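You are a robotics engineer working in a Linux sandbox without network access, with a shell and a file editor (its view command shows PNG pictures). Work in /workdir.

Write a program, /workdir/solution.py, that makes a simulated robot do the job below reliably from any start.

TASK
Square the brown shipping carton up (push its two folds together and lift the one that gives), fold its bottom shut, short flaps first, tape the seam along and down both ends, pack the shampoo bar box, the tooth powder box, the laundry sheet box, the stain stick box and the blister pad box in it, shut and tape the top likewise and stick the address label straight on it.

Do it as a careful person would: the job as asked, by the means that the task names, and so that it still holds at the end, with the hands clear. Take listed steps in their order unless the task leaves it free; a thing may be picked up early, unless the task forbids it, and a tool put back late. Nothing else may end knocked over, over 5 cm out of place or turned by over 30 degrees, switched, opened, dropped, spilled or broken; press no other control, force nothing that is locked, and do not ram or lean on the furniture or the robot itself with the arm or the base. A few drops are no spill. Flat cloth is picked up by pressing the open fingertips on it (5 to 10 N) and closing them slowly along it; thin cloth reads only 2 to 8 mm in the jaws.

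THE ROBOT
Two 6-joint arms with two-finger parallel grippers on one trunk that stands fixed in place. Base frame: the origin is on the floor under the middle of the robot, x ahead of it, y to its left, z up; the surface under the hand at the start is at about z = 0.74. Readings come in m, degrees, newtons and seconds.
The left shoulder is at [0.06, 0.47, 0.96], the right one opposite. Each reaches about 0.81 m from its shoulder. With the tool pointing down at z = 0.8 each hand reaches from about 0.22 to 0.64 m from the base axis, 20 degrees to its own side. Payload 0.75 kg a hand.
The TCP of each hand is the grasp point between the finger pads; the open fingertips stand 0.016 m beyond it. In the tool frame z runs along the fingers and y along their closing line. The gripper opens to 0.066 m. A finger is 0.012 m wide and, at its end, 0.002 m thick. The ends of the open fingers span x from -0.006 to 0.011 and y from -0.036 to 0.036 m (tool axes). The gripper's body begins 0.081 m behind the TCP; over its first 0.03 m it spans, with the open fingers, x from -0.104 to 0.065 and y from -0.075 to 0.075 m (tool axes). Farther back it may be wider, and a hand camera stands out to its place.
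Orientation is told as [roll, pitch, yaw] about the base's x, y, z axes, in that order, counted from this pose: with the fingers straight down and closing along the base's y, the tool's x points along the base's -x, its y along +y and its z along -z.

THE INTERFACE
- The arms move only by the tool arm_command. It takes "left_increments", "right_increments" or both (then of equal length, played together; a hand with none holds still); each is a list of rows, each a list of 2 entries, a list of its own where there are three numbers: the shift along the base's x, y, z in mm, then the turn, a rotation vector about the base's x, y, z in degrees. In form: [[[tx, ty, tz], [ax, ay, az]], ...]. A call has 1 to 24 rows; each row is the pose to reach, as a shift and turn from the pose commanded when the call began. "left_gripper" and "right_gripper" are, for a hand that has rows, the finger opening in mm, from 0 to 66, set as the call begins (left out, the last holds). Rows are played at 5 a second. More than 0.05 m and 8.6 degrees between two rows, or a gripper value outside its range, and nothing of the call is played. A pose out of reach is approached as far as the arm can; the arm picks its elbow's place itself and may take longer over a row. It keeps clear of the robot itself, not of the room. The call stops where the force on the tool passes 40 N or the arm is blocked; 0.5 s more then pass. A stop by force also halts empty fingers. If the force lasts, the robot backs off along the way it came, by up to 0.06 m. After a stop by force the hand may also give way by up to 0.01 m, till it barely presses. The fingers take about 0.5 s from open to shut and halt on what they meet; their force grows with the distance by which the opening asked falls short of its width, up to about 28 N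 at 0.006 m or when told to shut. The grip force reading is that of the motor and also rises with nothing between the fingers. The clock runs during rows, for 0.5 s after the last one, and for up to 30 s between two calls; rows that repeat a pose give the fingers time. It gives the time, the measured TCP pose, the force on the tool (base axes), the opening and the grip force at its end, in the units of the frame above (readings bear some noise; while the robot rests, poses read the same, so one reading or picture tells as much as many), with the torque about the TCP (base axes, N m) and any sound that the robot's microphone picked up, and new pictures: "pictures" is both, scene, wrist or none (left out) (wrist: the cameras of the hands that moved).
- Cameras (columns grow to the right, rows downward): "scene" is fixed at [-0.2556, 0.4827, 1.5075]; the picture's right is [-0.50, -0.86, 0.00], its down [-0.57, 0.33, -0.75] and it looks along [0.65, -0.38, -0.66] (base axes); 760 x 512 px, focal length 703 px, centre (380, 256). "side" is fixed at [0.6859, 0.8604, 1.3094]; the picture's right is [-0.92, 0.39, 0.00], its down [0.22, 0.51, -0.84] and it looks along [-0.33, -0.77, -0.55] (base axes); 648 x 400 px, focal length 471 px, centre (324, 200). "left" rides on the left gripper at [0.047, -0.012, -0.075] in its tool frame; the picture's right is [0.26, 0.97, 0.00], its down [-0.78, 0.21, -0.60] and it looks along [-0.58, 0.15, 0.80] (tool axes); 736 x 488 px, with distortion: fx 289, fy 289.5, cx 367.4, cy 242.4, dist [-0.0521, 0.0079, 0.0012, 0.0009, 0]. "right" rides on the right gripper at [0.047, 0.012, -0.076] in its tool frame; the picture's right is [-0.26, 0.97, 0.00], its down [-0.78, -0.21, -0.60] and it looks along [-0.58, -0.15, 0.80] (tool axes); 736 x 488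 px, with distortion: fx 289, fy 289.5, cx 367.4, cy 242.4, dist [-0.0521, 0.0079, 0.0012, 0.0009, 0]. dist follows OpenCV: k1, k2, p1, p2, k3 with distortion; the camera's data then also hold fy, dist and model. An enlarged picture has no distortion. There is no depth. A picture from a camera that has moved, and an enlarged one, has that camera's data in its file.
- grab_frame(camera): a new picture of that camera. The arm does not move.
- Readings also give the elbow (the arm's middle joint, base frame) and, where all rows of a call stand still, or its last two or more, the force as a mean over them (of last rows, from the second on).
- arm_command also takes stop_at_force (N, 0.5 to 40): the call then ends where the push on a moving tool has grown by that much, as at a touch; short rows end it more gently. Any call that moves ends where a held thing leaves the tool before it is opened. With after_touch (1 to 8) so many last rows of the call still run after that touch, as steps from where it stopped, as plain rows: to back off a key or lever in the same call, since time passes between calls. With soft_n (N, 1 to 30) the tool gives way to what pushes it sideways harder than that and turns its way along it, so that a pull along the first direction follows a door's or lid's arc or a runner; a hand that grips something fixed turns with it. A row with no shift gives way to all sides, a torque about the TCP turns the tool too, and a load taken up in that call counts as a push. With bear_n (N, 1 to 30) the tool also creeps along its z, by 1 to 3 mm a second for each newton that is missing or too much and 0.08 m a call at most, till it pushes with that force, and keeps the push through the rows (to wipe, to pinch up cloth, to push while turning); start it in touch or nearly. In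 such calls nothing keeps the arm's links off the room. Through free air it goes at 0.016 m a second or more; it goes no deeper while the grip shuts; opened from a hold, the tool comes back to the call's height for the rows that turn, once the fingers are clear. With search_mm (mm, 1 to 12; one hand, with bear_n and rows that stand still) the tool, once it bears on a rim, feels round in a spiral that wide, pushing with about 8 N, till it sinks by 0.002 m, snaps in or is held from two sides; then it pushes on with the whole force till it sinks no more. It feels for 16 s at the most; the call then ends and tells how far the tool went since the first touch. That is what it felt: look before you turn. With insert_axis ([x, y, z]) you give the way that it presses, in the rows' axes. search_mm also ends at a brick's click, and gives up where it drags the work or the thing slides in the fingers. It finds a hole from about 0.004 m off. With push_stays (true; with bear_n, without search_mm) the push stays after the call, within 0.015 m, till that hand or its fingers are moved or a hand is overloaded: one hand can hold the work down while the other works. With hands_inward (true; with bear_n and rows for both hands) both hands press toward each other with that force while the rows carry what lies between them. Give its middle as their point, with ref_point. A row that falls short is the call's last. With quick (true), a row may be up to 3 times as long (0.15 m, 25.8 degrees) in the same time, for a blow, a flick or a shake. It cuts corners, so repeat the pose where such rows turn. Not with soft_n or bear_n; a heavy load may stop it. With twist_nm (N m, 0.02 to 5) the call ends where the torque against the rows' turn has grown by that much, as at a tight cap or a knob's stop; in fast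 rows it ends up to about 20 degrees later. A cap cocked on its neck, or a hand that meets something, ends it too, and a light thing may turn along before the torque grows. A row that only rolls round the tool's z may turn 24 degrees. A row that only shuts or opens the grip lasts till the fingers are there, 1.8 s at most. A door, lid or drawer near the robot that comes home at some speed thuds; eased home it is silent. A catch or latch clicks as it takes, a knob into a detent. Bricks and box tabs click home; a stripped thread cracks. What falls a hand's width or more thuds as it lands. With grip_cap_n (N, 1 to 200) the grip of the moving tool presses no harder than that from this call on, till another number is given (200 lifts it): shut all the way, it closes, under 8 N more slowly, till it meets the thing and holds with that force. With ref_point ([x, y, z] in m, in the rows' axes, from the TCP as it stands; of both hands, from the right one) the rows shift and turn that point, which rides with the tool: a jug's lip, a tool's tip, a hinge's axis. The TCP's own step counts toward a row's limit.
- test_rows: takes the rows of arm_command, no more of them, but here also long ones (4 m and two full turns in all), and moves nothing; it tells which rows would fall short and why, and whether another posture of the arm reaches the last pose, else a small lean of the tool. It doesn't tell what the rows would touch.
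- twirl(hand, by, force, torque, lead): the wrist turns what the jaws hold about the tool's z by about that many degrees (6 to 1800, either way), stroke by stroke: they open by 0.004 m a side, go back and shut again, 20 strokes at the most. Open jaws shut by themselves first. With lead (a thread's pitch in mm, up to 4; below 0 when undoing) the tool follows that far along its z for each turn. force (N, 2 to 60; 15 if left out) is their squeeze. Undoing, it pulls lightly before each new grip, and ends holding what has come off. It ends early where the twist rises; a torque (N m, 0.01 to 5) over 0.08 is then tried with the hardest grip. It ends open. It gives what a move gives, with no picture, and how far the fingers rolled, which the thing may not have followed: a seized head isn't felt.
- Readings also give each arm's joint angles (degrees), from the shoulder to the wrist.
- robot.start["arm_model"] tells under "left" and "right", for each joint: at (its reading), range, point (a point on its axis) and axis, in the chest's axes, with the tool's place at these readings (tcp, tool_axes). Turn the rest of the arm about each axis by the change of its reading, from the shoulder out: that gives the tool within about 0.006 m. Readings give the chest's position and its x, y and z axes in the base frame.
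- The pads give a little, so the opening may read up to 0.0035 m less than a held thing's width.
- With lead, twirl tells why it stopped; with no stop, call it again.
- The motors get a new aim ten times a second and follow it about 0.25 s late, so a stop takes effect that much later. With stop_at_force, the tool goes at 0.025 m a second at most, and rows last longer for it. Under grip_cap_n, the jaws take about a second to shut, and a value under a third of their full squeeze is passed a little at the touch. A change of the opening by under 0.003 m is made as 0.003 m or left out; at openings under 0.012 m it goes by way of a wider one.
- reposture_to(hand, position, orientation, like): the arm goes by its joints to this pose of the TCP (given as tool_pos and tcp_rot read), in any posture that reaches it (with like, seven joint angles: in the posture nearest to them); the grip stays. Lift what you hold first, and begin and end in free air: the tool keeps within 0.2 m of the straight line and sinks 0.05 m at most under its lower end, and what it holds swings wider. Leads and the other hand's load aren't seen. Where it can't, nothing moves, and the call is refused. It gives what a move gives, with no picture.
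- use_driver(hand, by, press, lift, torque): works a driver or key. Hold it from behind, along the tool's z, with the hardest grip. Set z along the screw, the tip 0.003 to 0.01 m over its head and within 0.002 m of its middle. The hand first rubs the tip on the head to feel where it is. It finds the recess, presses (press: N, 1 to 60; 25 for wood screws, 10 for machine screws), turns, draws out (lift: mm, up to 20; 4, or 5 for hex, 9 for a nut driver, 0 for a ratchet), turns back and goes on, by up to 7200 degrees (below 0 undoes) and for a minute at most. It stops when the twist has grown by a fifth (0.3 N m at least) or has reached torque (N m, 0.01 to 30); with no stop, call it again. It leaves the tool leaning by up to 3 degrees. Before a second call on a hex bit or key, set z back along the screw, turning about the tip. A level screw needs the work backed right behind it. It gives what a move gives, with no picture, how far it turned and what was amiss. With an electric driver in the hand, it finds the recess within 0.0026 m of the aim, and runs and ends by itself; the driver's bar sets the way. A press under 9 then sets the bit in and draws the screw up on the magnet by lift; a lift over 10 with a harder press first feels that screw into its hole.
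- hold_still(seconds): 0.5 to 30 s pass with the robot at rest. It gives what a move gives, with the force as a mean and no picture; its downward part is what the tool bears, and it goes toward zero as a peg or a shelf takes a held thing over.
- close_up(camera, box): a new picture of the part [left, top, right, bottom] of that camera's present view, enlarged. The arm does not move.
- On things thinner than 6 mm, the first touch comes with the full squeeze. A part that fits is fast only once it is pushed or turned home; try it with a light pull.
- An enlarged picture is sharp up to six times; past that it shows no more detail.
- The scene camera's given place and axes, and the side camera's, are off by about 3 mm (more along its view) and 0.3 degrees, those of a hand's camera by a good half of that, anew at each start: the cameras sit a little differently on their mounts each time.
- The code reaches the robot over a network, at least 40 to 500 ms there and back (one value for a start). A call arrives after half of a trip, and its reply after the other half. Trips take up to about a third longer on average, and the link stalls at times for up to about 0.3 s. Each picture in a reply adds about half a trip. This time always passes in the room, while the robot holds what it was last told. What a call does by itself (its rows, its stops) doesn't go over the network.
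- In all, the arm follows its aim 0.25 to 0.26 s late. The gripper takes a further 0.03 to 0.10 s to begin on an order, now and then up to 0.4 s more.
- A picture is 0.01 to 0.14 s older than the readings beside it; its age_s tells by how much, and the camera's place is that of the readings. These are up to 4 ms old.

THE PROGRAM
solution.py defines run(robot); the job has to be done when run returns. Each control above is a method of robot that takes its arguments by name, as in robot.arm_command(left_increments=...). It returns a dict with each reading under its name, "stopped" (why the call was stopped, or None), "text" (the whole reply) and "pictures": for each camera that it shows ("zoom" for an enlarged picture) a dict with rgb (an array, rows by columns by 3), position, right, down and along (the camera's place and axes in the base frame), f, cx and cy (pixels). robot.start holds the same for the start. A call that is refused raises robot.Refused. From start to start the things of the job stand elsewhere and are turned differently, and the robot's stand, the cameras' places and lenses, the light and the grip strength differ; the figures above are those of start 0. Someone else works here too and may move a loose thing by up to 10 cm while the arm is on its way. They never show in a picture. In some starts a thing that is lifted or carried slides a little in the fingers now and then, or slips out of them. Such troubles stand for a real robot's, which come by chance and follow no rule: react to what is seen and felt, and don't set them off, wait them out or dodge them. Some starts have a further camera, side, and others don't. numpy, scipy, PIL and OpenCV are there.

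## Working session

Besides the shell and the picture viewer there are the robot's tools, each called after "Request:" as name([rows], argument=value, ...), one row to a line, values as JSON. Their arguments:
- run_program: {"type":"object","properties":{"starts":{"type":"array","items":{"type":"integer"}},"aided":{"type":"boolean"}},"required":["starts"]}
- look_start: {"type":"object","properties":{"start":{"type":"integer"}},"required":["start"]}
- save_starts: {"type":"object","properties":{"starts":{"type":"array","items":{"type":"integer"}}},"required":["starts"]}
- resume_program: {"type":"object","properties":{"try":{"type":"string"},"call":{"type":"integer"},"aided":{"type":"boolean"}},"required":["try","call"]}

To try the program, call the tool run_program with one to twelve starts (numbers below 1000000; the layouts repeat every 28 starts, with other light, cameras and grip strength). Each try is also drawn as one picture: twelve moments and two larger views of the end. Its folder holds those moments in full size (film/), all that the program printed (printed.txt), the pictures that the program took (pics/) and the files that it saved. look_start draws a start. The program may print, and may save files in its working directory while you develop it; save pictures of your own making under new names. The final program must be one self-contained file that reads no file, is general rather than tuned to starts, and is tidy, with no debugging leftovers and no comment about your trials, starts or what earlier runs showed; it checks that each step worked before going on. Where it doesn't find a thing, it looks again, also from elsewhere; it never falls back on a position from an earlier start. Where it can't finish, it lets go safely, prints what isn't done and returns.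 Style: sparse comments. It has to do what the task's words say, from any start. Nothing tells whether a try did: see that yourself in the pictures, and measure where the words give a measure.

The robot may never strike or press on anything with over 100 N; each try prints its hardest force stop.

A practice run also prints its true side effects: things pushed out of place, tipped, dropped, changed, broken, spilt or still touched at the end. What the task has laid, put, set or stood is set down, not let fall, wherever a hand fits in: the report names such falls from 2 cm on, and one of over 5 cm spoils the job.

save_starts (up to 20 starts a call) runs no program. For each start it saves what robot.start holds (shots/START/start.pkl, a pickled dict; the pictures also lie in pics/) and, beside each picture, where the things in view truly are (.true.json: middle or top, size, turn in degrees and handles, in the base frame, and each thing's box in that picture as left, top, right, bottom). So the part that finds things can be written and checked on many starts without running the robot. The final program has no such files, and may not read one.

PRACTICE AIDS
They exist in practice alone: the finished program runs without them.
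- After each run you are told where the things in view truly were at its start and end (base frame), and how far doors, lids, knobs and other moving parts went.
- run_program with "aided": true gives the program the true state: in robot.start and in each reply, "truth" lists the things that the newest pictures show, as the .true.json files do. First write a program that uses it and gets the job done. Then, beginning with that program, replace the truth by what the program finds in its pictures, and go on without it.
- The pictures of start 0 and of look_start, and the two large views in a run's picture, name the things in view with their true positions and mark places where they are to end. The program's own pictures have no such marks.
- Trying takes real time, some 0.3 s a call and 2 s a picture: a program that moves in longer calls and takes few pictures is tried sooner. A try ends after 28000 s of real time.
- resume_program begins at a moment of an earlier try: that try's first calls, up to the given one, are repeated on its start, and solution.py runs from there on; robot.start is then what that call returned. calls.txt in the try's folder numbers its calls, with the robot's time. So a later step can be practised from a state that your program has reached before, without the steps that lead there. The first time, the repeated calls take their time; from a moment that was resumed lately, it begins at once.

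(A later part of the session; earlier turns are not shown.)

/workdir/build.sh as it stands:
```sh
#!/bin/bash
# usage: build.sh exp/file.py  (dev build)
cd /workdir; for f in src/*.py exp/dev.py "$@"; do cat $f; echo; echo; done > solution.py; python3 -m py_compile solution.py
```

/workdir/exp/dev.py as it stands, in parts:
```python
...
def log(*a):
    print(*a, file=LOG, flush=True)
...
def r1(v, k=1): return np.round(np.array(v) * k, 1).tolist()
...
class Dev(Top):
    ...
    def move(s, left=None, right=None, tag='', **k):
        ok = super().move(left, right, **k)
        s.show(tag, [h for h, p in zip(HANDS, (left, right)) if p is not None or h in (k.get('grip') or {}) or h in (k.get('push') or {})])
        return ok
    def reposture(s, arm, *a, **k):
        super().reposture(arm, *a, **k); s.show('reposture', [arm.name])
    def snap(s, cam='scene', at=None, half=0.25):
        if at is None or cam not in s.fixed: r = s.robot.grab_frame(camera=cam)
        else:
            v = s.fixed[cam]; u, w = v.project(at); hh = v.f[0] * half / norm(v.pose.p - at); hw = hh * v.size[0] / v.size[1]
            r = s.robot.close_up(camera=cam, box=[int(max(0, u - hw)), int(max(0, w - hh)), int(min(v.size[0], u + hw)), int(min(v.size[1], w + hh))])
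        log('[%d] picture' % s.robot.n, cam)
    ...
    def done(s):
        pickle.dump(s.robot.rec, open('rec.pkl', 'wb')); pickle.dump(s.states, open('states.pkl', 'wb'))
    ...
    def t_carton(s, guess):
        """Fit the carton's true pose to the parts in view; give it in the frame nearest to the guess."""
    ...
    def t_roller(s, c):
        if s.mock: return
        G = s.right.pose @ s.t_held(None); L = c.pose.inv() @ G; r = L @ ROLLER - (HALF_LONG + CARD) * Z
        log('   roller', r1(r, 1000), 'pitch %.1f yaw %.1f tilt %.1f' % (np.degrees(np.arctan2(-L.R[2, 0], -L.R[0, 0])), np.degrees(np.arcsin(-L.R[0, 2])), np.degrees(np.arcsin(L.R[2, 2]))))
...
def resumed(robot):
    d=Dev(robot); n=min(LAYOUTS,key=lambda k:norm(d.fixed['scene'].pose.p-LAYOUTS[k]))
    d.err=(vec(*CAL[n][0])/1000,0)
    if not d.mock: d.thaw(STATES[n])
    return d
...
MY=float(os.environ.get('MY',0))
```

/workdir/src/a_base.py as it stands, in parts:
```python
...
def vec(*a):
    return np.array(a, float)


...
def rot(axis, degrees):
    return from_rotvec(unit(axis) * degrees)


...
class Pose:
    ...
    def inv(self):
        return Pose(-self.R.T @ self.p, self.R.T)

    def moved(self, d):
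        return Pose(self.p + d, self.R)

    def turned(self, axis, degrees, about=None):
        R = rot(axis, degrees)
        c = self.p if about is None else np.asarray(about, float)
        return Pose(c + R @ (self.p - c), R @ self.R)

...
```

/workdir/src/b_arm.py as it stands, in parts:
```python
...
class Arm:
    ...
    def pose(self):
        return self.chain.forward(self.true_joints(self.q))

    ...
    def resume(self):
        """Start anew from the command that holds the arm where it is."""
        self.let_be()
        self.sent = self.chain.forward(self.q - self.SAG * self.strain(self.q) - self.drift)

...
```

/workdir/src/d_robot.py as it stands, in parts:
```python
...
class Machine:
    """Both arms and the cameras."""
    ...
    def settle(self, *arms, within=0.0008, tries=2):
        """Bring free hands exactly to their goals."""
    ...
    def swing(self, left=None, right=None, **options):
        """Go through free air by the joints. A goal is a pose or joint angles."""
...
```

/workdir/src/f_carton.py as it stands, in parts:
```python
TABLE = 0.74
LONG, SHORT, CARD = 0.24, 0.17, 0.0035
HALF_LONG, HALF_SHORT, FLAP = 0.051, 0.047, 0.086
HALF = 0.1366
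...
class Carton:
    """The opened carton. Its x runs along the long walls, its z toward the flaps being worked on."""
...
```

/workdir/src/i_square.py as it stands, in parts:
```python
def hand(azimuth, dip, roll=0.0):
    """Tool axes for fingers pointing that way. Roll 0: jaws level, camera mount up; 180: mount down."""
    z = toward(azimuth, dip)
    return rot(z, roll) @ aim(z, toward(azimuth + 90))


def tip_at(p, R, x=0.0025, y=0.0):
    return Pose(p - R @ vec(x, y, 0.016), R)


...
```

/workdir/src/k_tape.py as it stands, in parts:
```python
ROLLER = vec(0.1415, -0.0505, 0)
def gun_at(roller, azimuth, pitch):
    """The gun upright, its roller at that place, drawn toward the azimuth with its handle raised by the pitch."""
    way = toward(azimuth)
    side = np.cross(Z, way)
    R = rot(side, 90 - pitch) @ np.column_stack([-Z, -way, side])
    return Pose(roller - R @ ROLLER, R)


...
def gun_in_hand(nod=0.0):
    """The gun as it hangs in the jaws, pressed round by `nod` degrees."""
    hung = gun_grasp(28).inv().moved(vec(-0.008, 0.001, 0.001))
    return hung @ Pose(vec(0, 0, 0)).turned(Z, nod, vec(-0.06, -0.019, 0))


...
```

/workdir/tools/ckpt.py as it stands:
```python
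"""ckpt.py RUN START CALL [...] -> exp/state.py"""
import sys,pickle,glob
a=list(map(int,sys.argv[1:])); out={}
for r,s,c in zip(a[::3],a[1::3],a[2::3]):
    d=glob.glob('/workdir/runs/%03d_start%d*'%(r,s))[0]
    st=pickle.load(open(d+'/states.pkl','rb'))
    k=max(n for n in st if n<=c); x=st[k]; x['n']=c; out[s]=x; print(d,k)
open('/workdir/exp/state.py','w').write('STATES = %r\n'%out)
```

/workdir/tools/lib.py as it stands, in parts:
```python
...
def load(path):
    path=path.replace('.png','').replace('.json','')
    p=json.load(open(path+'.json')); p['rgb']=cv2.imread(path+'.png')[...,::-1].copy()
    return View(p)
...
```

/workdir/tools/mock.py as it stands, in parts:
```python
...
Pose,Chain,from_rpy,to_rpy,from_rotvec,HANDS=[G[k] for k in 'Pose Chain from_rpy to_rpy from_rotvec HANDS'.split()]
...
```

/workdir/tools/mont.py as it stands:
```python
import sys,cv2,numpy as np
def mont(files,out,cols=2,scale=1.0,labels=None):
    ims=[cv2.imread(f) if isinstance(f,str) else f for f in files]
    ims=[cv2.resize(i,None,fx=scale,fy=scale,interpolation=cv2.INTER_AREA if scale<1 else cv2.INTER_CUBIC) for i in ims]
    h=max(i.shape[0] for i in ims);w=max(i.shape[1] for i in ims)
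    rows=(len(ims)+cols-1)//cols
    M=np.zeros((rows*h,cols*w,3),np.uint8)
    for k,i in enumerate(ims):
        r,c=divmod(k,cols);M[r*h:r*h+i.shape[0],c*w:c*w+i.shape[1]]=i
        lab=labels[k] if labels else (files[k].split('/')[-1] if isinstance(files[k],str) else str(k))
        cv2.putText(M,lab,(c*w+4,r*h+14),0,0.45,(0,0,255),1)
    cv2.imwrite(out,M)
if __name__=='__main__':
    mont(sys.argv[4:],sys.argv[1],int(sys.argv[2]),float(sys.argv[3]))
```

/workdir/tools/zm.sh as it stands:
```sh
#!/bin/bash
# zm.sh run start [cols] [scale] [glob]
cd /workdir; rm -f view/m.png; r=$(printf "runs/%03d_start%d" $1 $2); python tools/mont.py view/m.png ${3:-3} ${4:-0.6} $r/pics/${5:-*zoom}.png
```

View /workdir/runs/047_start9/film.png

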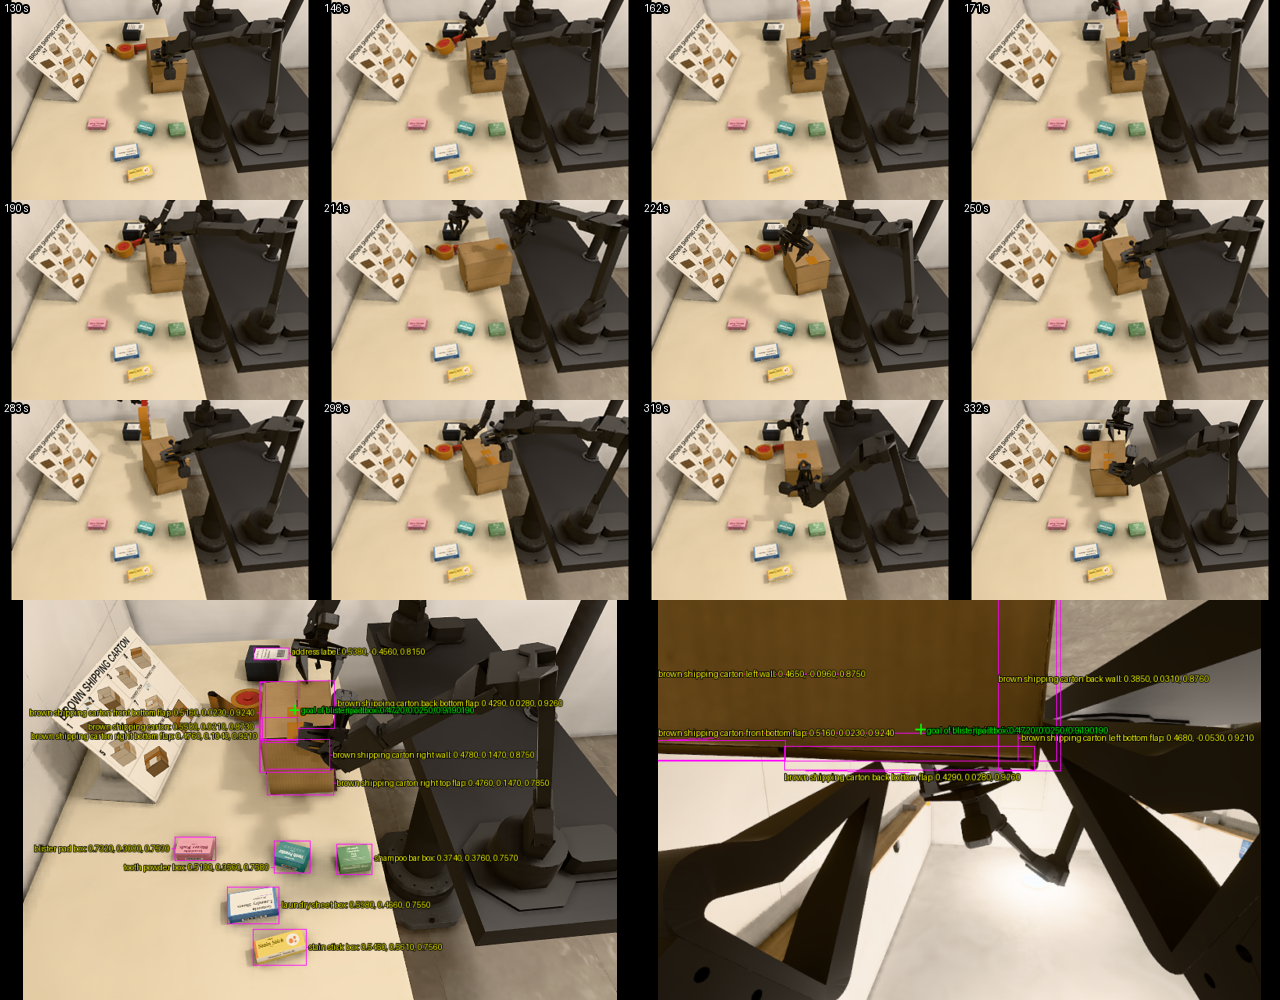

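```bash
cd /workdir; grep -n "rip\|snap\|roller\|^held" runs/031_start9/log.txt | sed -e 's/ r=\[[^]]*\]//g; s/ q=\[[^]]*\]//; s/# .*C=/C=/' | cut -c1-200 | head -30; grep -A1 -n "rip" runs/031_start9/log.txt | grep -v rip | cut -c1-200;  grep -B1 "roller" runs/047_start9/log.txt | grep held; ls runs/031_start9/pics runs/037_start9/pics runs/036_start9/pics| grep zoom | tr '\n' ' '; tools/zm.sh 31 9 3 0.7
```

```text
4:roller u=23.3 h=13.5 lat=2.8 pitch=70 yaw=1 tilt=90
5:[144] press t=219.7 rt=243  | r [441 -52 1161] d=[-4.2 0.4 7.3] F=[2 4 14] w=21.7 C=[350 -96 876]/-32/90 || heard: rip
7:roller u=24.9 h=13.5 lat=2.6 pitch=69 yaw=1 tilt=90
8:[146] roll t=222.6 rt=263  | r [408 -31 1156] d=[4.6 -5.1 2.5] F=[5 4 7] w=22.3 C=[350 -97 876]/-32/90 || heard: rip
10:roller u=47.3 h=13.4 lat=3.8 pitch=64 yaw=-1 tilt=89
15:roller u=114.4 h=13.6 lat=5.7 pitch=35 yaw=-1 tilt=90
18:roller u=168.0 h=14.9 lat=6.9 pitch=11 yaw=-1 tilt=90
19:[155] back t=242.5 rt=372  | r [244 73 1019] d=[-1.6 -0.4 -7.2] F=[-1 17 -3] w=22.3 C=[350 -97 876]/-32/90 || heard: snap rip
21:roller u=98.4 h=14.3 lat=7.2 pitch=11 yaw=-1 tilt=90
22:[158] back t=251.3 rt=424  | r [387 -17 1141] d=[-2.4 0.1 -1.5] F=[-6 -10 -5] w=22.3 C=[350 -96 876]/-32/90 || heard: rip
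24:roller u=40.0 h=14.0 lat=5.5 pitch=55 yaw=-2 tilt=90
27:roller u=51.7 h=87.1 lat=11.2 pitch=60 yaw=2 tilt=91
6-[145] picture scene
--
9-[147] picture scene
--
20-[156] picture scene
--
23-[159] picture scene
held [-43.4, 19.3, 72.7] dip 28.3 side -0.3 w 21.7 [-0.35, 0.05, 0.18]
held [-45.0, 21.7, 70.4] dip 29.3 side 6.0 w 23.4 [1.19, 0.6, 0.33]
held [-45.3, 27.4, 67.3] dip 29.9 side 8.0 w 24.6 [1.15, 0.13, -0.14]
held [-57.0, 10.1, 68.0] dip 34.8 side -6.5 w 23.4 [-0.4, -0.06, -0.15]
held [-57.6, 9.5, 67.9] dip 34.8 side -6.2 w 23.2 [-0.66, -0.06, -0.13]
held [-57.6, 10.5, 67.6] dip 34.7 side -6.0 w 23.2 [-0.79, -0.18, -0.11]
held [-66.6, 3.1, 58.7] dip 42.9 side -9.2 w 24.6 [-1.0, 0.08, 0.14]
held [-67.5, 2.2, 56.6] dip 44.0 side -9.9 w 25.0 [-0.62, 0.11, -0.04]
held [-66.9, 1.2, 56.5] dip 43.9 side -10.1 w 25.0 [-0.36, 0.09, 0.07]
171_zoom.json 171_zoom.png 177_zoom.json 177_zoom.png 179_zoom.json 179_zoom.png 181_zoom.json 181_zoom.png 187_zoom.json 187_zoom.png 190_zoom.json 190_zoom.png 192_zoom.json 192_zoom.png 195_zoom.json 195_zoom.png 198_zoom.json 198_zoom.png 153_zoom.json 153_zoom.png 160_zoom.json 160_zoom.png 164_zoom.json 164_zoom.png 169_zoom.json 169_zoom.png 170_zoom.json 170_zoom.png 168_zoom.json 168_zoom.png 173_zoom.json 173_zoom.png 177_zoom.json 177_zoom.png 
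```

View /workdir/view/m.png

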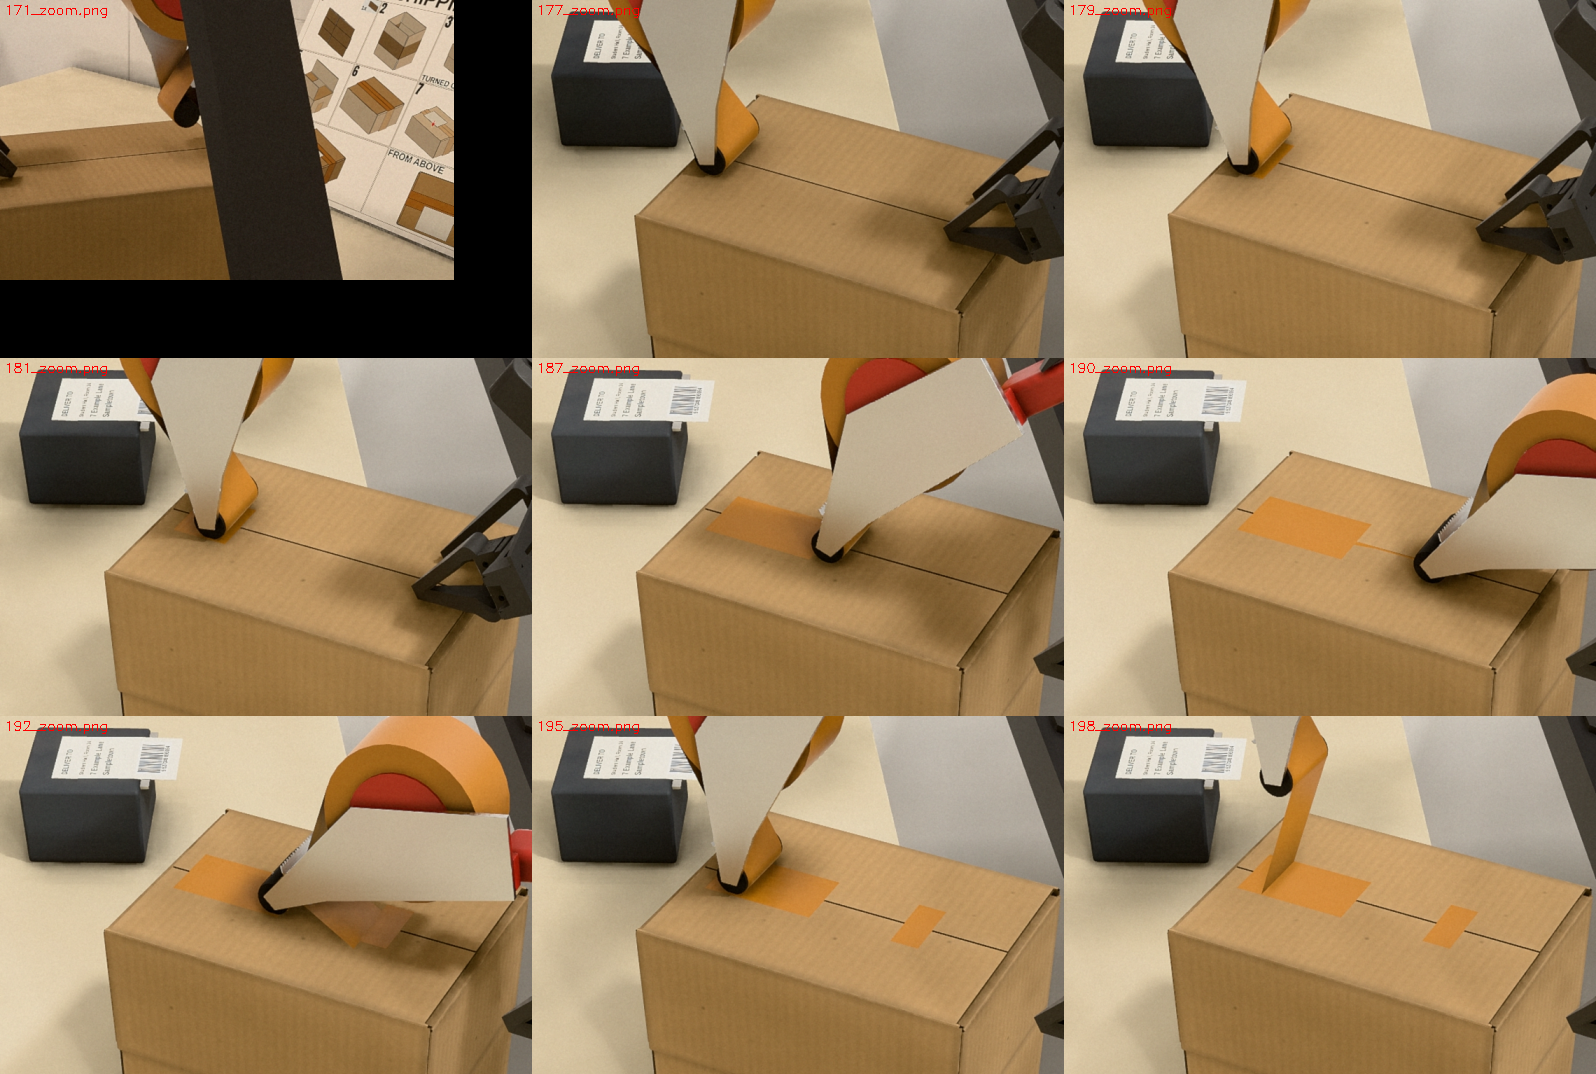

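```bash
cd /workdir; python3 - <<'E'
import cv2,glob
a=cv2.imread('runs/046_start9/pics/162_zoom.png')[180:400,330:560]; b=cv2.imread(glob.glob('runs/046_start9/pics/13*_zoom.png')[0])[110:280,260:490]
c=cv2.imread('runs/037_start9/pics/177_zoom.png')
import numpy as np
a=cv2.resize(a,None,fx=2.6,fy=2.6,interpolation=cv2.INTER_CUBIC); b=cv2.resize(b,None,fx=2.6,fy=2.6,interpolation=cv2.INTER_CUBIC)
out=np.zeros((580,1850,3),np.uint8); out[:a.shape[0],:a.shape[1]]=a; out[:b.shape[0],600:600+b.shape[1]]=b; c=c[:580,:650]; out[:c.shape[0],1200:1200+c.shape[1]]=c
cv2.imwrite('view/m.png',out)
E
```

```text
(no output)
```

View /workdir/view/m.png

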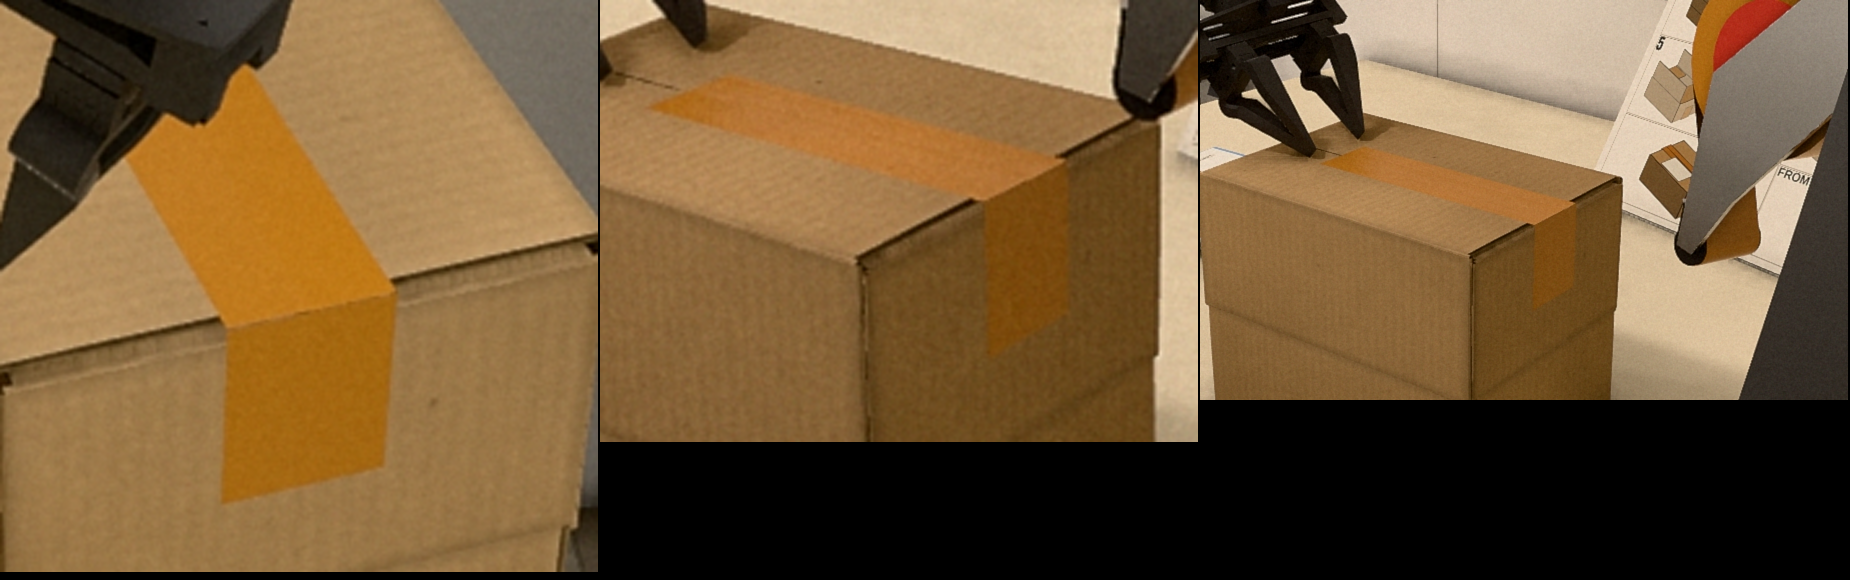

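```bash
cd /workdir; cat > exp/e26.py <<'E'
def run(robot):
    d=resumed(robot); L,arm=d.left,d.right
    try:
        c=d.t_carton(Carton(Pose([0.39,MY,TABLE+HALF],rot(Z,-90))))
        way,side=c.pose.R[:,0],c.pose.R[:,1]; top=c.pose@vec(0,0,HALF_LONG+CARD)
        def at(u,v,up,tilt):
            p=top+u*way+v*side+up*Z
            return gun_at(p,c.yaw,32).turned(way,tilt,p)@gun_in_hand(8).inv()
        arm.point=gun_in_hand(8)@ROLLER
        def tap(u,v,tilt,f=8):
            Machine.move(d,right=at(u,v,0.052,tilt),push={'right':0},speed=0.06)
            Machine.move(d,right=at(u,v,0.012+0.004*(8-f),tilt),push={'right':-f*Z},speed=0.04,rest=1)
            t=d.robot.last['text']; rip='rip' in t.split('heard')[-1] and 'heard' in t
            log('tap u=%d v=%d tilt=%d f=%d'%(u*1000,v*1000,tilt,f),'RIP' if rip else '', 'SNAP' if 'snap' in t else ''); d.t_roller(c)
            Machine.move(d,right=at(u,v,0.052,tilt),push={'right':0},speed=0.06)
            return rip
        for u,tilt,vs in((-0.03,2,range(12,-30,-4)),(-0.01,2,range(-44,0,5)),(0.01,-6,range(-12,30,4)),(0.03,-6,range(44,0,-5))):
            for v in vs:
                if tap(u,v/1000,tilt): break
            d.snap('side',c.pose.p,0.15)
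    finally: d.done()
E
python3 tools/ckpt.py 46 9 93; ./build.sh exp/state.py exp/e26.py; python3 tools/mock.py 9
```

```text
/workdir/runs/046_start9 93
start 9 calls 124 t 192
```

Request:
resume_program(try="046_start9", call=93, aided=true)

```text
start 9: the program ran to its end; ended at 233 s after 56 calls; force stops 0; side effects: wj carton back bottom is still touched; wj carton front bottom is still touched; wj gun is still touched; picture: runs/048_start9/film.png
truly, at the start (base frame, m): brown shipping carton middle [0.447, 0.091, 0.742], turned -94.0 degrees; shampoo bar box middle [0.374, 0.376, 0.757], turned -178.0 degrees; brown shipping carton inside top [0.402, 0.095, 0.828], turned -94.0 degrees; tooth powder box middle [0.51, 0.356, 0.758], turned -23.0 degrees; laundry sheet box middle [0.598, 0.466, 0.755], turned 5.0 degrees; stain stick box middle [0.545, 0.561, 0.756], turned -170.0 degrees; blister pad box middle [0.732, 0.308, 0.753], turned -6.0 degrees; address label middle [0.538, -0.456, 0.815], turned -97.0 degrees; brown shipping carton back bottom flap middle [0.34, -0.071, 0.752], turned to 0.0 degrees (shut 90.0, open 0.0); brown shipping carton right bottom flap middle [0.341, -0.106, 0.745], turned to -0.0 degrees (shut 90.0, open 0.0); brown shipping carton front bottom flap middle [0.353, 0.098, 0.742], turned to 0.0 degrees (shut 90.0, open 0.0); brown shipping carton back wall middle [0.434, -0.078, 0.752], turned to 178.0 degrees (shut 90.0, open 0.0); brown shipping carton left bottom flap middle [0.36, 0.133, 0.749], turned to 0.0 degrees (shut 90.0, open 0.0); brown shipping carton left wall middle [0.449, 0.126, 0.749], turned to 2.0 degrees (shut 90.0, open 0.0); brown shipping carton back top flap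 middle [0.527, -0.085, 0.752], turned to 0.0 degrees (shut 90.0, open 0.0); brown shipping carton front top flap middle [0.54, 0.084, 0.742], turned to 0.0 degrees (shut 90.0, open 0.0)
truly, at the end (base frame, m): brown shipping carton middle [0.299, 0.001, 0.876], turned -87.0 degrees; shampoo bar box middle [0.374, 0.376, 0.757], turned -178.0 degrees; brown shipping carton inside top [0.385, 0.005, 0.921], turned -87.0 degrees; tooth powder box middle [0.51, 0.356, 0.758], turned -23.0 degrees; laundry sheet box middle [0.598, 0.466, 0.755], turned 5.0 degrees; stain stick box middle [0.545, 0.561, 0.756], turned -170.0 degrees; blister pad box middle [0.732, 0.308, 0.753], turned -6.0 degrees; address label middle [0.538, -0.456, 0.815], turned -97.0 degrees; brown shipping carton left bottom flap middle [0.381, 0.084, 0.923], turned to 90.0 degrees (shut 90.0, open 0.0); brown shipping carton left wall middle [0.38, 0.126, 0.875], turned to 89.8 degrees (shut 90.0, open 0.0); brown shipping carton back bottom flap middle [0.429, 0.007, 0.928], turned to 90.3 degrees (shut 90.0, open 0.0); brown shipping carton front bottom flap middle [0.342, 0.003, 0.927], turned to 90.3 degrees (shut 90.0, open 0.0); red tape gun middle [0.417, -0.117, 1.086], turned 87.0 degrees; brown shipping carton back wall middle [0.473, 0.009, 0.878], turned to 90.2 degrees (shut 90.0, open 0.0); brown shipping carton left top flap middle [0.381, 0.125, 0.786], turned to 0.0 degrees (shut 90.0, open 0.0); brown shipping carton right bottom flap middle [0.389, -0.073, 0.924], turned to 90.0 degrees (shut 90.0, open 0.0)
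truly, parts that move: brown shipping carton back bottom flap turns from 90 (shut) to 0 (open) degrees: 0 at the start, 0 to 90.3 on the way, 90.3 at the end; brown shipping carton right bottom flap turns from 90 (shut) to 0 (open) degrees: -0 at the start, -0 to 90 on the way, 90 at the end; brown shipping carton front bottom flap turns from 90 (shut) to 0 (open) degrees: 0 at the start, 0 to 90.3 on the way, 90.3 at the end; brown shipping carton back wall turns from 90 (shut) to 0 (open) degrees: 178 at the start, 90.1 to 178 on the way, 90.2 at the end; brown shipping carton left bottom flap turns from 90 (shut) to 0 (open) degrees: 0 at the start, 0 to 90 on the way, 90 at the end; brown shipping carton left wall turns from 90 (shut) to 0 (open) degrees: 2 at the start, 2 to 89.9 on the way, 89.8 at the end; brown shipping carton back top flap turns from 90 (shut) to 0 (open) degrees: 0 at the start, -1 to 0 on the way, -0.8 at the end; brown shipping carton front top flap turns from 90 (shut) to 0 (open) degrees: 0 at the start, 0 to 0 on the way, 0 at the end
```

```bash
cd /workdir; grep -v picture runs/048_start9/log.txt | tr -d '\n' | sed 's/tap /\n/g' | sed 's/held \[[^]]*\]//' | cut -c1-200; tools/zm.sh 48 9 2 0.8
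```

```text
carton [385.9, 5.3, 875.9] yaw -87.2 z [-0.01  0.01  1.  ] th 89.8 parts 9 res 2.3 bbf=90.3 btf=-0.8 fbf=90.3 ftf=3.5 lbf=90.0 lw=89.8 rbf=90.0 C=[299, 1, 876]/-87/89
u=-30 v=12 tilt=2 f=8 RIP  dip 28.2 side 5.8 w 23.1 [1.19, 0.13, 0.05]   roller [-26.8, 10.4, 12.0] pitch 31.6 yaw 0.9 tilt 3.9
u=-10 v=-44 tilt=2 f=8   dip 28.5 side 6.2 w 23.2 [1.11, 0.25, 0.29]   roller [-8.6, -46.6, 12.5] pitch 31.6 yaw 0.9 tilt 3.9
u=-10 v=-39 tilt=2 f=8   dip 29.5 side 6.0 w 23.2 [1.09, 0.31, 0.3]   roller [-6.9, -35.7, 12.4] pitch 31.6 yaw -0.1 tilt 4.4
u=-10 v=-34 tilt=2 f=8   dip 30.0 side 6.0 w 23.4 [1.14, 0.23, 0.29]   roller [-7.5, -27.1, 12.4] pitch 31.6 yaw -0.6 tilt 4.8
u=-10 v=-29 tilt=2 f=8   dip 30.3 side 6.9 w 23.4 [1.01, 0.25, 0.27]   roller [-8.8, -21.9, 13.6] pitch 30.8 yaw -0.7 tilt 4.9
u=-10 v=-24 tilt=2 f=8 RIP  dip 30.8 side 6.8 w 23.4 [1.08, 0.2, 0.29]   roller [-9.3, -13.6, 13.5] pitch 30.9 yaw -1.2 tilt 5.1
u=10 v=-12 tilt=-6 f=8 RIP  dip 31.6 side 7.0 w 23.6 [1.08, 0.27, 0.35]   roller [9.6, 1.4, 11.8] pitch 30.8 yaw -1.4 tilt -2.0
u=30 v=44 tilt=-6 f=8   dip 32.5 side 6.5 w 23.2 [0.81, 0.09, 0.2]   roller [34.6, 62.2, 12.2] pitch 31.8 yaw -2.4 tilt -1.4
u=30 v=39 tilt=-6 f=8   dip 33.2 side 6.1 w 23.2 [0.86, 0.16, 0.25]   roller [33.1, 58.7, 10.7] pitch 32.2 yaw -3.0 tilt -1.1
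u=30 v=34 tilt=-6 f=8   dip 33.5 side 6.5 w 23.2 [1.01, 0.2, 0.3]   roller [32.7, 53.9, 11.6] pitch 31.6 yaw -2.9 tilt -1.0
u=30 v=29 tilt=-6 f=8   dip 34.5 side 6.2 w 23.2 [0.78, 0.1, 0.16]   roller [34.9, 54.4, 11.7] pitch 32.2 yaw -3.8 tilt 0.0
u=30 v=24 tilt=-6 f=8   dip 34.6 side 6.5 w 23.2 [1.05, 0.17, 0.15]   roller [31.5, 49.4, 11.7] pitch 31.7 yaw -3.9 tilt -0.1
u=30 v=19 tilt=-6 f=8   dip 35.5 side 6.5 w 23.4 [0.97, 0.24, 0.22]   roller [32.4, 45.9, 10.8] pitch 31.7 yaw -4.4 tilt 0.3
u=30 v=14 tilt=-6 f=8   dip 36.3 side 6.8 w 23.4 [0.98, 0.22, 0.27]   roller [31.3, 44.2, 11.8] pitch 31.2 yaw -4.7 tilt 1.1
u=30 v=9 tilt=-6 f=8   dip 35.4 side 6.9 w 23.2 [1.11, 0.1, 0.06]   roller [27.9, 38.2, 11.8] pitch 31.1 yaw -4.4 tilt 0.3
u=30 v=4 tilt=-6 f=8   dip 35.2 side 6.6 w 23.1 [1.2, 0.25, 0.29]   roller [28.5, 31.7, 11.9] pitch 31.1 yaw -3.8 tilt 0.1
```

View /workdir/view/m.png

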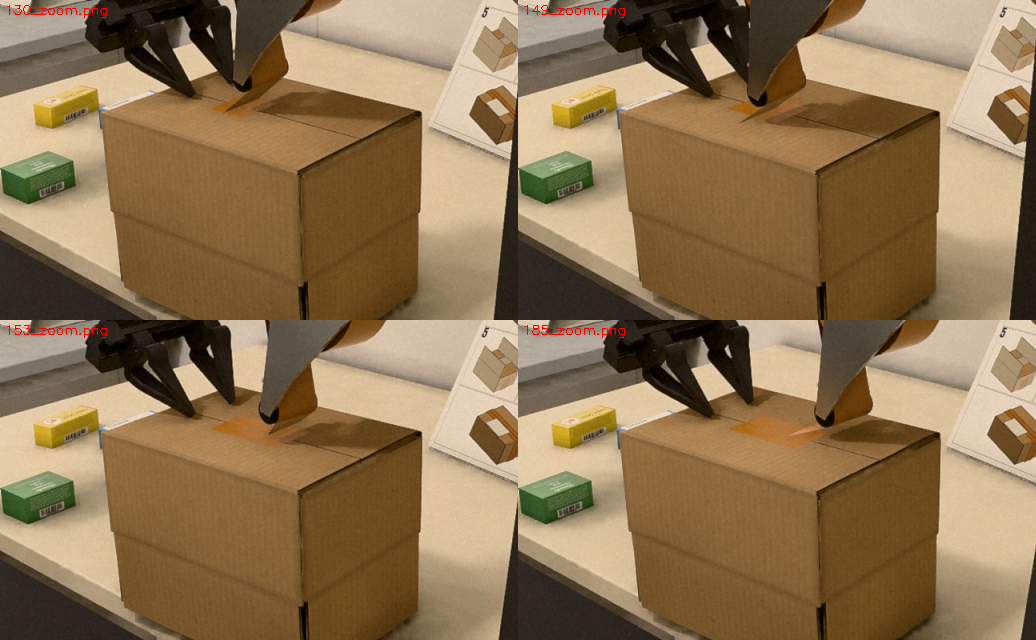

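```bash
cd /workdir; python3 - <<'E'
import pickle
r=pickle.load(open('runs/048_start9/rec.pkl','rb'))
print({k for n,a,x in r for k in x}); print([x.get('heard') or x.get('sound') for n,a,x in r][:12])
E
cat > exp/e26.py <<'E'
def run(robot):
    d=resumed(robot); L,arm=d.left,d.right
    try:
        c=d.t_carton(Carton(Pose([0.39,MY,TABLE+HALF],rot(Z,-90))))
        way,side=c.pose.R[:,0],c.pose.R[:,1]; top=c.pose@vec(0,0,HALF_LONG+CARD)
        def at(u,v,up,pitch=30,nod=3.5,tilt=-1):
            p=top+u*way+v*side+up*Z
            return gun_at(p,c.yaw,pitch).turned(way,tilt,p)@gun_in_hand(nod).inv()
        arm.point=gun_in_hand(3.5)@ROLLER
        def go(tag,p,push=None,**k):
            Machine.move(d,right=p,push=None if push is None else {'right':push},**{'speed':0.04,**k})
            t=d.robot.last['text']; log('tap',tag,t.split('heard')[-1].split('\n')[0].upper() if 'heard' in t else '',r1(-arm.lag,1000)); d.t_roller(c)
        go('over',at(-0.01,-0.02,0.04)); go('press',at(-0.01,-0.02,0.012),-5*Z); go('seat',at(-0.01,0,0.012))
        for u in np.arange(0.01,0.111,0.02): go('cell %.2f'%u,at(u,0,0.012))
        go('lift',at(0.11,0,0.04),0)
        w=lambda u,v,h: at(u,v,h,14,-3,0)
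        go('out',[at(0.16,-0.01,0.035),w(0.16,-0.015,-0.02),w(0.136,-0.015,-0.02)],speed=0.06)
        arm.point=gun_in_hand(-3)@ROLLER
        go('press',w(0.136,-0.015,-0.02),-6*way); go('seat',w(0.136,0,-0.012))
        for h in(-0.032,-0.052): go('wall',w(0.136,0,h))
        go('off',w(0.155,0,-0.052),0); go('snap',at(0.19,0,0.06,40,-3),speed=0.08)
        d.snap('side',c.pose.p,0.15)
        go('over',[at(0.1,0,0.08,35),at(-0.01,-0.02,0.04,tilt=-9)],speed=0.12); go('press',at(-0.01,-0.02,0.012,tilt=-9),-5*Z); go('seat',at(-0.01,0,0.012,tilt=-9))
        for u in np.arange(0.01,0.071,0.02): go('cell %.2f'%u,at(u,0,0.012,tilt=-9))
        go('lift',at(0.07,0,0.04),0)
    finally: d.done()
E
./build.sh exp/state.py exp/e26.py; python3 tools/mock.py 9
```

```text
{'right_joint angles', 'left_tcp_rot', 'right_grip_force', 'left_gripper_width', 'left_ft_torque', 'right_ft_torque', 'chest position', 'stopped', 'right_tcp_rot', 'right_tool_pos', 'truth', 't', 'right_elbow', "right joints allow a turn about the tool's z of", 'left_ft_force', 'taken', 'right_ft_force', 'right_gripper_width', 'left_grip_force', '2.63 times; it has an f, cx and cy of its own', 'left_tool_pos', 'chest axes', 'left_joint angles', 'left_elbow', 'heard'}
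[None, None, None, None, None, 'rip', None, None, None, None, None, None]
start 9 calls 27 t 48
```

Request:
resume_program(try="046_start9", call=93, aided=true)

```text
start 9: the program ran to its end; ended at 198 s after 30 calls; force stops 0; side effects: wj carton back bottom is still touched; wj carton front bottom is still touched; wj gun is still touched; picture: runs/049_start9/film.png
truly, at the start (base frame, m): brown shipping carton middle [0.447, 0.091, 0.742], turned -94.0 degrees; shampoo bar box middle [0.374, 0.376, 0.757], turned -178.0 degrees; brown shipping carton inside top [0.402, 0.095, 0.828], turned -94.0 degrees; tooth powder box middle [0.51, 0.356, 0.758], turned -23.0 degrees; laundry sheet box middle [0.598, 0.466, 0.755], turned 5.0 degrees; stain stick box middle [0.545, 0.561, 0.756], turned -170.0 degrees; blister pad box middle [0.732, 0.308, 0.753], turned -6.0 degrees; address label middle [0.538, -0.456, 0.815], turned -97.0 degrees; brown shipping carton back bottom flap middle [0.34, -0.071, 0.752], turned to 0.0 degrees (shut 90.0, open 0.0); brown shipping carton right bottom flap middle [0.341, -0.106, 0.745], turned to -0.0 degrees (shut 90.0, open 0.0); brown shipping carton front bottom flap middle [0.353, 0.098, 0.742], turned to 0.0 degrees (shut 90.0, open 0.0); brown shipping carton back wall middle [0.434, -0.078, 0.752], turned to 178.0 degrees (shut 90.0, open 0.0); brown shipping carton left bottom flap middle [0.36, 0.133, 0.749], turned to 0.0 degrees (shut 90.0, open 0.0); brown shipping carton left wall middle [0.449, 0.126, 0.749], turned to 2.0 degrees (shut 90.0, open 0.0); brown shipping carton back top flap middle [0.527, -0.085, 0.752], turned to 0.0 degrees (shut 90.0, open 0.0); brown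 shipping carton front top flap middle [0.54, 0.084, 0.742], turned to 0.0 degrees (shut 90.0, open 0.0)
truly, at the end (base frame, m): brown shipping carton middle [0.299, 0.001, 0.876], turned -87.0 degrees; shampoo bar box middle [0.374, 0.376, 0.757], turned -178.0 degrees; brown shipping carton inside top [0.385, 0.006, 0.922], turned -87.0 degrees; tooth powder box middle [0.51, 0.356, 0.758], turned -23.0 degrees; laundry sheet box middle [0.598, 0.466, 0.755], turned 5.0 degrees; stain stick box middle [0.545, 0.561, 0.756], turned -170.0 degrees; blister pad box middle [0.732, 0.308, 0.753], turned -6.0 degrees; address label middle [0.538, -0.456, 0.815], turned -97.0 degrees; brown shipping carton left bottom flap middle [0.381, 0.084, 0.923], turned to 90.0 degrees (shut 90.0, open 0.0); brown shipping carton left wall middle [0.38, 0.127, 0.875], turned to 89.8 degrees (shut 90.0, open 0.0); brown shipping carton back bottom flap middle [0.429, 0.008, 0.928], turned to 90.3 degrees (shut 90.0, open 0.0); brown shipping carton front bottom flap middle [0.341, 0.004, 0.927], turned to 90.3 degrees (shut 90.0, open 0.0); red tape gun middle [0.391, -0.164, 1.08], turned 93.0 degrees; brown shipping carton back wall middle [0.472, 0.009, 0.878], turned to 90.2 degrees (shut 90.0, open 0.0); brown shipping carton left top flap middle [0.381, 0.126, 0.785], turned to 0.0 degrees (shut 90.0, open 0.0); brown shipping carton right bottom flap middle [0.389, -0.073, 0.925], turned to 90.0 degrees (shut 90.0, open 0.0)
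truly, parts that move: brown shipping carton back bottom flap turns from 90 (shut) to 0 (open) degrees: 0 at the start, 0 to 90.3 on the way, 90.3 at the end; brown shipping carton right bottom flap turns from 90 (shut) to 0 (open) degrees: -0 at the start, -0 to 90 on the way, 90 at the end; brown shipping carton front bottom flap turns from 90 (shut) to 0 (open) degrees: 0 at the start, 0 to 90.3 on the way, 90.3 at the end; brown shipping carton back wall turns from 90 (shut) to 0 (open) degrees: 178 at the start, 90.2 to 178 on the way, 90.2 at the end; brown shipping carton left bottom flap turns from 90 (shut) to 0 (open) degrees: 0 at the start, 0 to 90 on the way, 90 at the end; brown shipping carton left wall turns from 90 (shut) to 0 (open) degrees: 2 at the start, 2 to 89.8 on the way, 89.8 at the end; brown shipping carton back top flap turns from 90 (shut) to 0 (open) degrees: 0 at the start, 0 to 0 on the way, 0 at the end; brown shipping carton front top flap turns from 90 (shut) to 0 (open) degrees: 0 at the start, 0 to 0 on the way, 0 at the end
```

```bash
cd /workdir; grep -v picture runs/049_start9/log.txt | tr -d '\n' | sed 's/tap /\n/g' | sed 's/held \[[^]]*\]//' | cut -c1-200; tools/zm.sh 49 9 2 0.8
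```

```text
carton [385.9, 5.3, 875.9] yaw -87.2 z [-0.01  0.01  1.  ] th 89.8 parts 9 res 2.3 bbf=90.3 btf=-0.8 fbf=90.3 ftf=3.5 lbf=90.0 lw=89.8 rbf=90.0 C=[299, 1, 876]/-87/89
over  [1.0, 0.3, -0.9] dip 28.2 side 0.2 w 21.7 [-0.58, 0.05, 0.18]   roller [0.1, -23.3, 28.9] pitch 33.5 yaw -0.6 tilt -1.6
press  [1.0, 0.1, 3.4] dip 28.3 side 1.8 w 22.1 [0.59, 0.19, 0.18]   roller [-5.8, -21.1, 11.1] pitch 30.2 yaw 0.0 tilt 0.1
seat : RIP [-2.1, 1.5, 1.7] dip 28.1 side 3.2 w 22.1 [0.43, -0.05, -0.05]   roller [-9.2, -6.3, 12.9] pitch 29.1 yaw 0.6 tilt -0.0
cell 0.01 : RIP [-0.8, 1.7, 1.0] dip 28.3 side 2.7 w 22.1 [0.54, -0.05, -0.19]   roller [10.5, -5.0, 11.1] pitch 29.4 yaw 0.6 tilt 0.1
cell 0.03 : RIP [-0.3, 1.7, 1.2] dip 27.9 side 3.0 w 22.1 [0.61, -0.05, -0.23]   roller [30.9, -4.2, 12.5] pitch 29.1 yaw 0.6 tilt -0.0
cell 0.05 : RIP [-0.1, 1.6, 1.0] dip 28.1 side 3.0 w 22.1 [0.61, -0.09, -0.23]   roller [50.9, -4.2, 12.3] pitch 29.1 yaw 0.6 tilt -0.0
cell 0.07 : RIP [0.4, 1.9, 0.7] dip 28.2 side 3.0 w 22.1 [0.62, -0.01, -0.18]   roller [71.0, -3.0, 12.1] pitch 29.1 yaw 0.7 tilt 0.1
cell 0.09 : RIP [-0.7, 1.9, 1.5] dip 27.6 side 2.8 w 22.1 [0.62, 0.0, -0.2]   roller [92.0, -6.4, 11.0] pitch 29.6 yaw 1.2 tilt -0.1
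cell 0.11 : RIP [0.2, 1.5, 0.7] dip 27.8 side 3.0 w 22.1 [0.62, -0.07, -0.19]   roller [111.7, -5.5, 11.1] pitch 29.4 yaw 1.1 tilt -0.3
lift  [2.1, -0.9, -1.5] dip 27.5 side 0.7 w 21.7 [-0.52, -0.11, -0.16]   roller [121.1, -3.3, 30.4] pitch 32.9 yaw 0.1 tilt -1.5
out  [1.3, -0.7, -2.5] dip 28.2 side -0.1 w 21.7 [-0.42, 0.1, 0.23]   roller [136.6, -17.7, -19.0] pitch 11.7 yaw -0.4 tilt -0.8
press  [-0.7, 4.7, -2.2] dip 28.3 side -2.7 w 22.3 [-0.66, 0.07, 0.17]   roller [133.9, -21.1, -26.2] pitch 14.1 yaw 0.2 tilt -0.9
seat  [-2.1, 6.0, -1.8] dip 28.8 side -3.3 w 22.6 [-0.95, -0.06, 0.0]   roller [133.6, -8.3, -19.8] pitch 14.8 yaw 0.2 tilt -1.2
wall  [-2.1, 6.3, -1.5] dip 28.1 side -4.4 w 22.6 [-0.46, 0.1, 0.04]   roller [135.2, -10.4, -43.3] pitch 16.0 yaw 0.7 tilt -1.6
wall  [-2.2, 6.3, -1.8] dip 28.6 side -4.4 w 22.6 [-0.46, 0.1, 0.02]   roller [135.0, -9.1, -64.3] pitch 16.0 yaw 0.1 tilt -1.5
off  [1.9, -0.1, -1.7] dip 28.3 side -4.4 w 22.8 [-0.45, -0.05, -0.25]   roller [161.2, -3.2, -64.7] pitch 16.0 yaw -0.4 tilt -0.7
snap : SNAP [0.0, -0.4, -1.3] dip 27.4 side -4.5 w 22.8 [-0.49, -0.11, -0.16]   roller [200.0, -6.0, 54.1] pitch 41.8 yaw -0.1 tilt -2.1
over  [-1.0, -1.2, -1.4] dip 27.6 side -4.3 w 22.8 [-0.54, -0.01, 0.22]   roller [14.3, -30.7, 18.8] pitch 37.6 yaw -0.2 tilt -9.9
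press  [-0.4, -0.0, 3.0] dip 27.8 side 2.4 w 22.1 [0.72, 0.15, 0.16]   roller [-9.0, -25.7, 13.9] pitch 28.9 yaw 1.0 tilt -8.0
seat : RIP [-2.2, 1.9, 2.1] dip 28.0 side 3.3 w 22.1 [0.49, 0.02, -0.06]   roller [-11.2, -7.6, 14.7] pitch 28.4 yaw 1.1 tilt -8.0
cell 0.01 : RIP [-1.0, 1.9, 1.4] dip 27.8 side 3.0 w 22.2 [0.7, 0.01, -0.2]   roller [8.6, -6.3, 12.9] pitch 28.7 yaw 1.0 tilt -7.9
cell 0.03 : RIP [-0.7, 1.5, 1.3] dip 27.8 side 3.4 w 22.2 [0.69, -0.05, -0.17]   roller [29.0, -5.6, 14.3] pitch 28.4 yaw 1.1 tilt -8.0
cell 0.05 : RIP [-0.8, 1.3, 0.8] dip 27.3 side 3.2 w 22.2 [0.74, -0.02, -0.23]   roller [49.1, -8.2, 14.3] pitch 28.4 yaw 1.6 tilt -8.4
cell 0.07 : RIP [-0.4, 1.5, 1.1] dip 28.0 side 3.5 w 22.2 [0.68, -0.05, -0.2]   roller [69.0, -5.6, 13.9] pitch 28.4 yaw 1.1 tilt -8.0
lift  [0.9, -1.1, -1.9] dip 28.1 side 1.0 w 21.7 [-0.28, 0.16, 0.12]   roller [80.0, -3.7, 28.8] pitch 32.9 yaw -0.7 tilt -1.9
```

View /workdir/view/m.png

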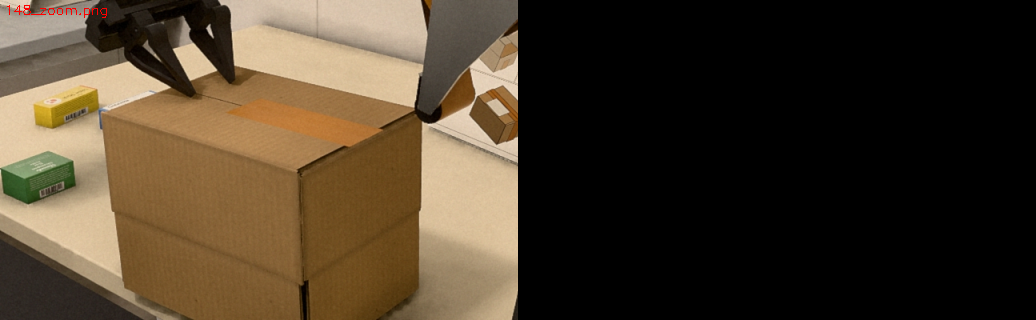

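```bash
cd /workdir; cat > exp/e27.py <<'E'
def run(robot):
    d=resumed(robot); L,Rt=d.left,d.right
    try:
        if not d.mock: L.resume(); Rt.resume()
        c=d.t_carton(Carton(Pose([0.39,MY,TABLE+HALF],rot(Z,-90))))
        for arm in d.arms.values(): arm.point=vec(0.0025,0,0.016)
        def at(pose,tilt,out=0.0,z=0.02):
            return [pose@tip_at(vec(side*(LONG/2+CARD+out),0,z),hand(90+90*side,tilt,180),0.0025+0.005*np.clip(tilt/10,-1,1)) for side in(-1,1)]
        d.reposture(Rt,at(c.pose,30,0.03,0.15)[1])
        d.swing(*at(c.pose,30,0.03,0.12),grip={'left':66,'right':66})
        for tilt,f in((0,8),(30,8),(30,16)):
            way=c.pose.R[:,0]
            d.move(*at(c.pose,tilt,0.015)); d.settle(L,Rt,tries=1)
            d.move(*at(c.pose,tilt),speed=0.03,tag='touch')
            d.move(push={'left':f*way,'right':-f*way},tag='squeeze %d %d'%(tilt,f))
            d.move(*at(c.pose.moved(0.025*Z),tilt),speed=0.03,tag='lift'); d.t_carton(c)
            d.move(*at(c.pose.moved(0.025*Z),tilt),rest=10,tag='wait'); d.t_carton(c); d.snap('scene',c.pose.p,0.2)
            d.move(*at(c.pose,tilt),speed=0.03); d.move(push={'left':0,'right':0}); d.move(*at(c.pose,tilt,0.015)); c=d.t_carton(c)
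    finally: d.done()
E
python3 tools/ckpt.py 47 9 171; ./build.sh exp/state.py exp/e27.py; python3 tools/mock.py 9
```

```text
/workdir/runs/047_start9 167
start 9 calls 32 t 51
```

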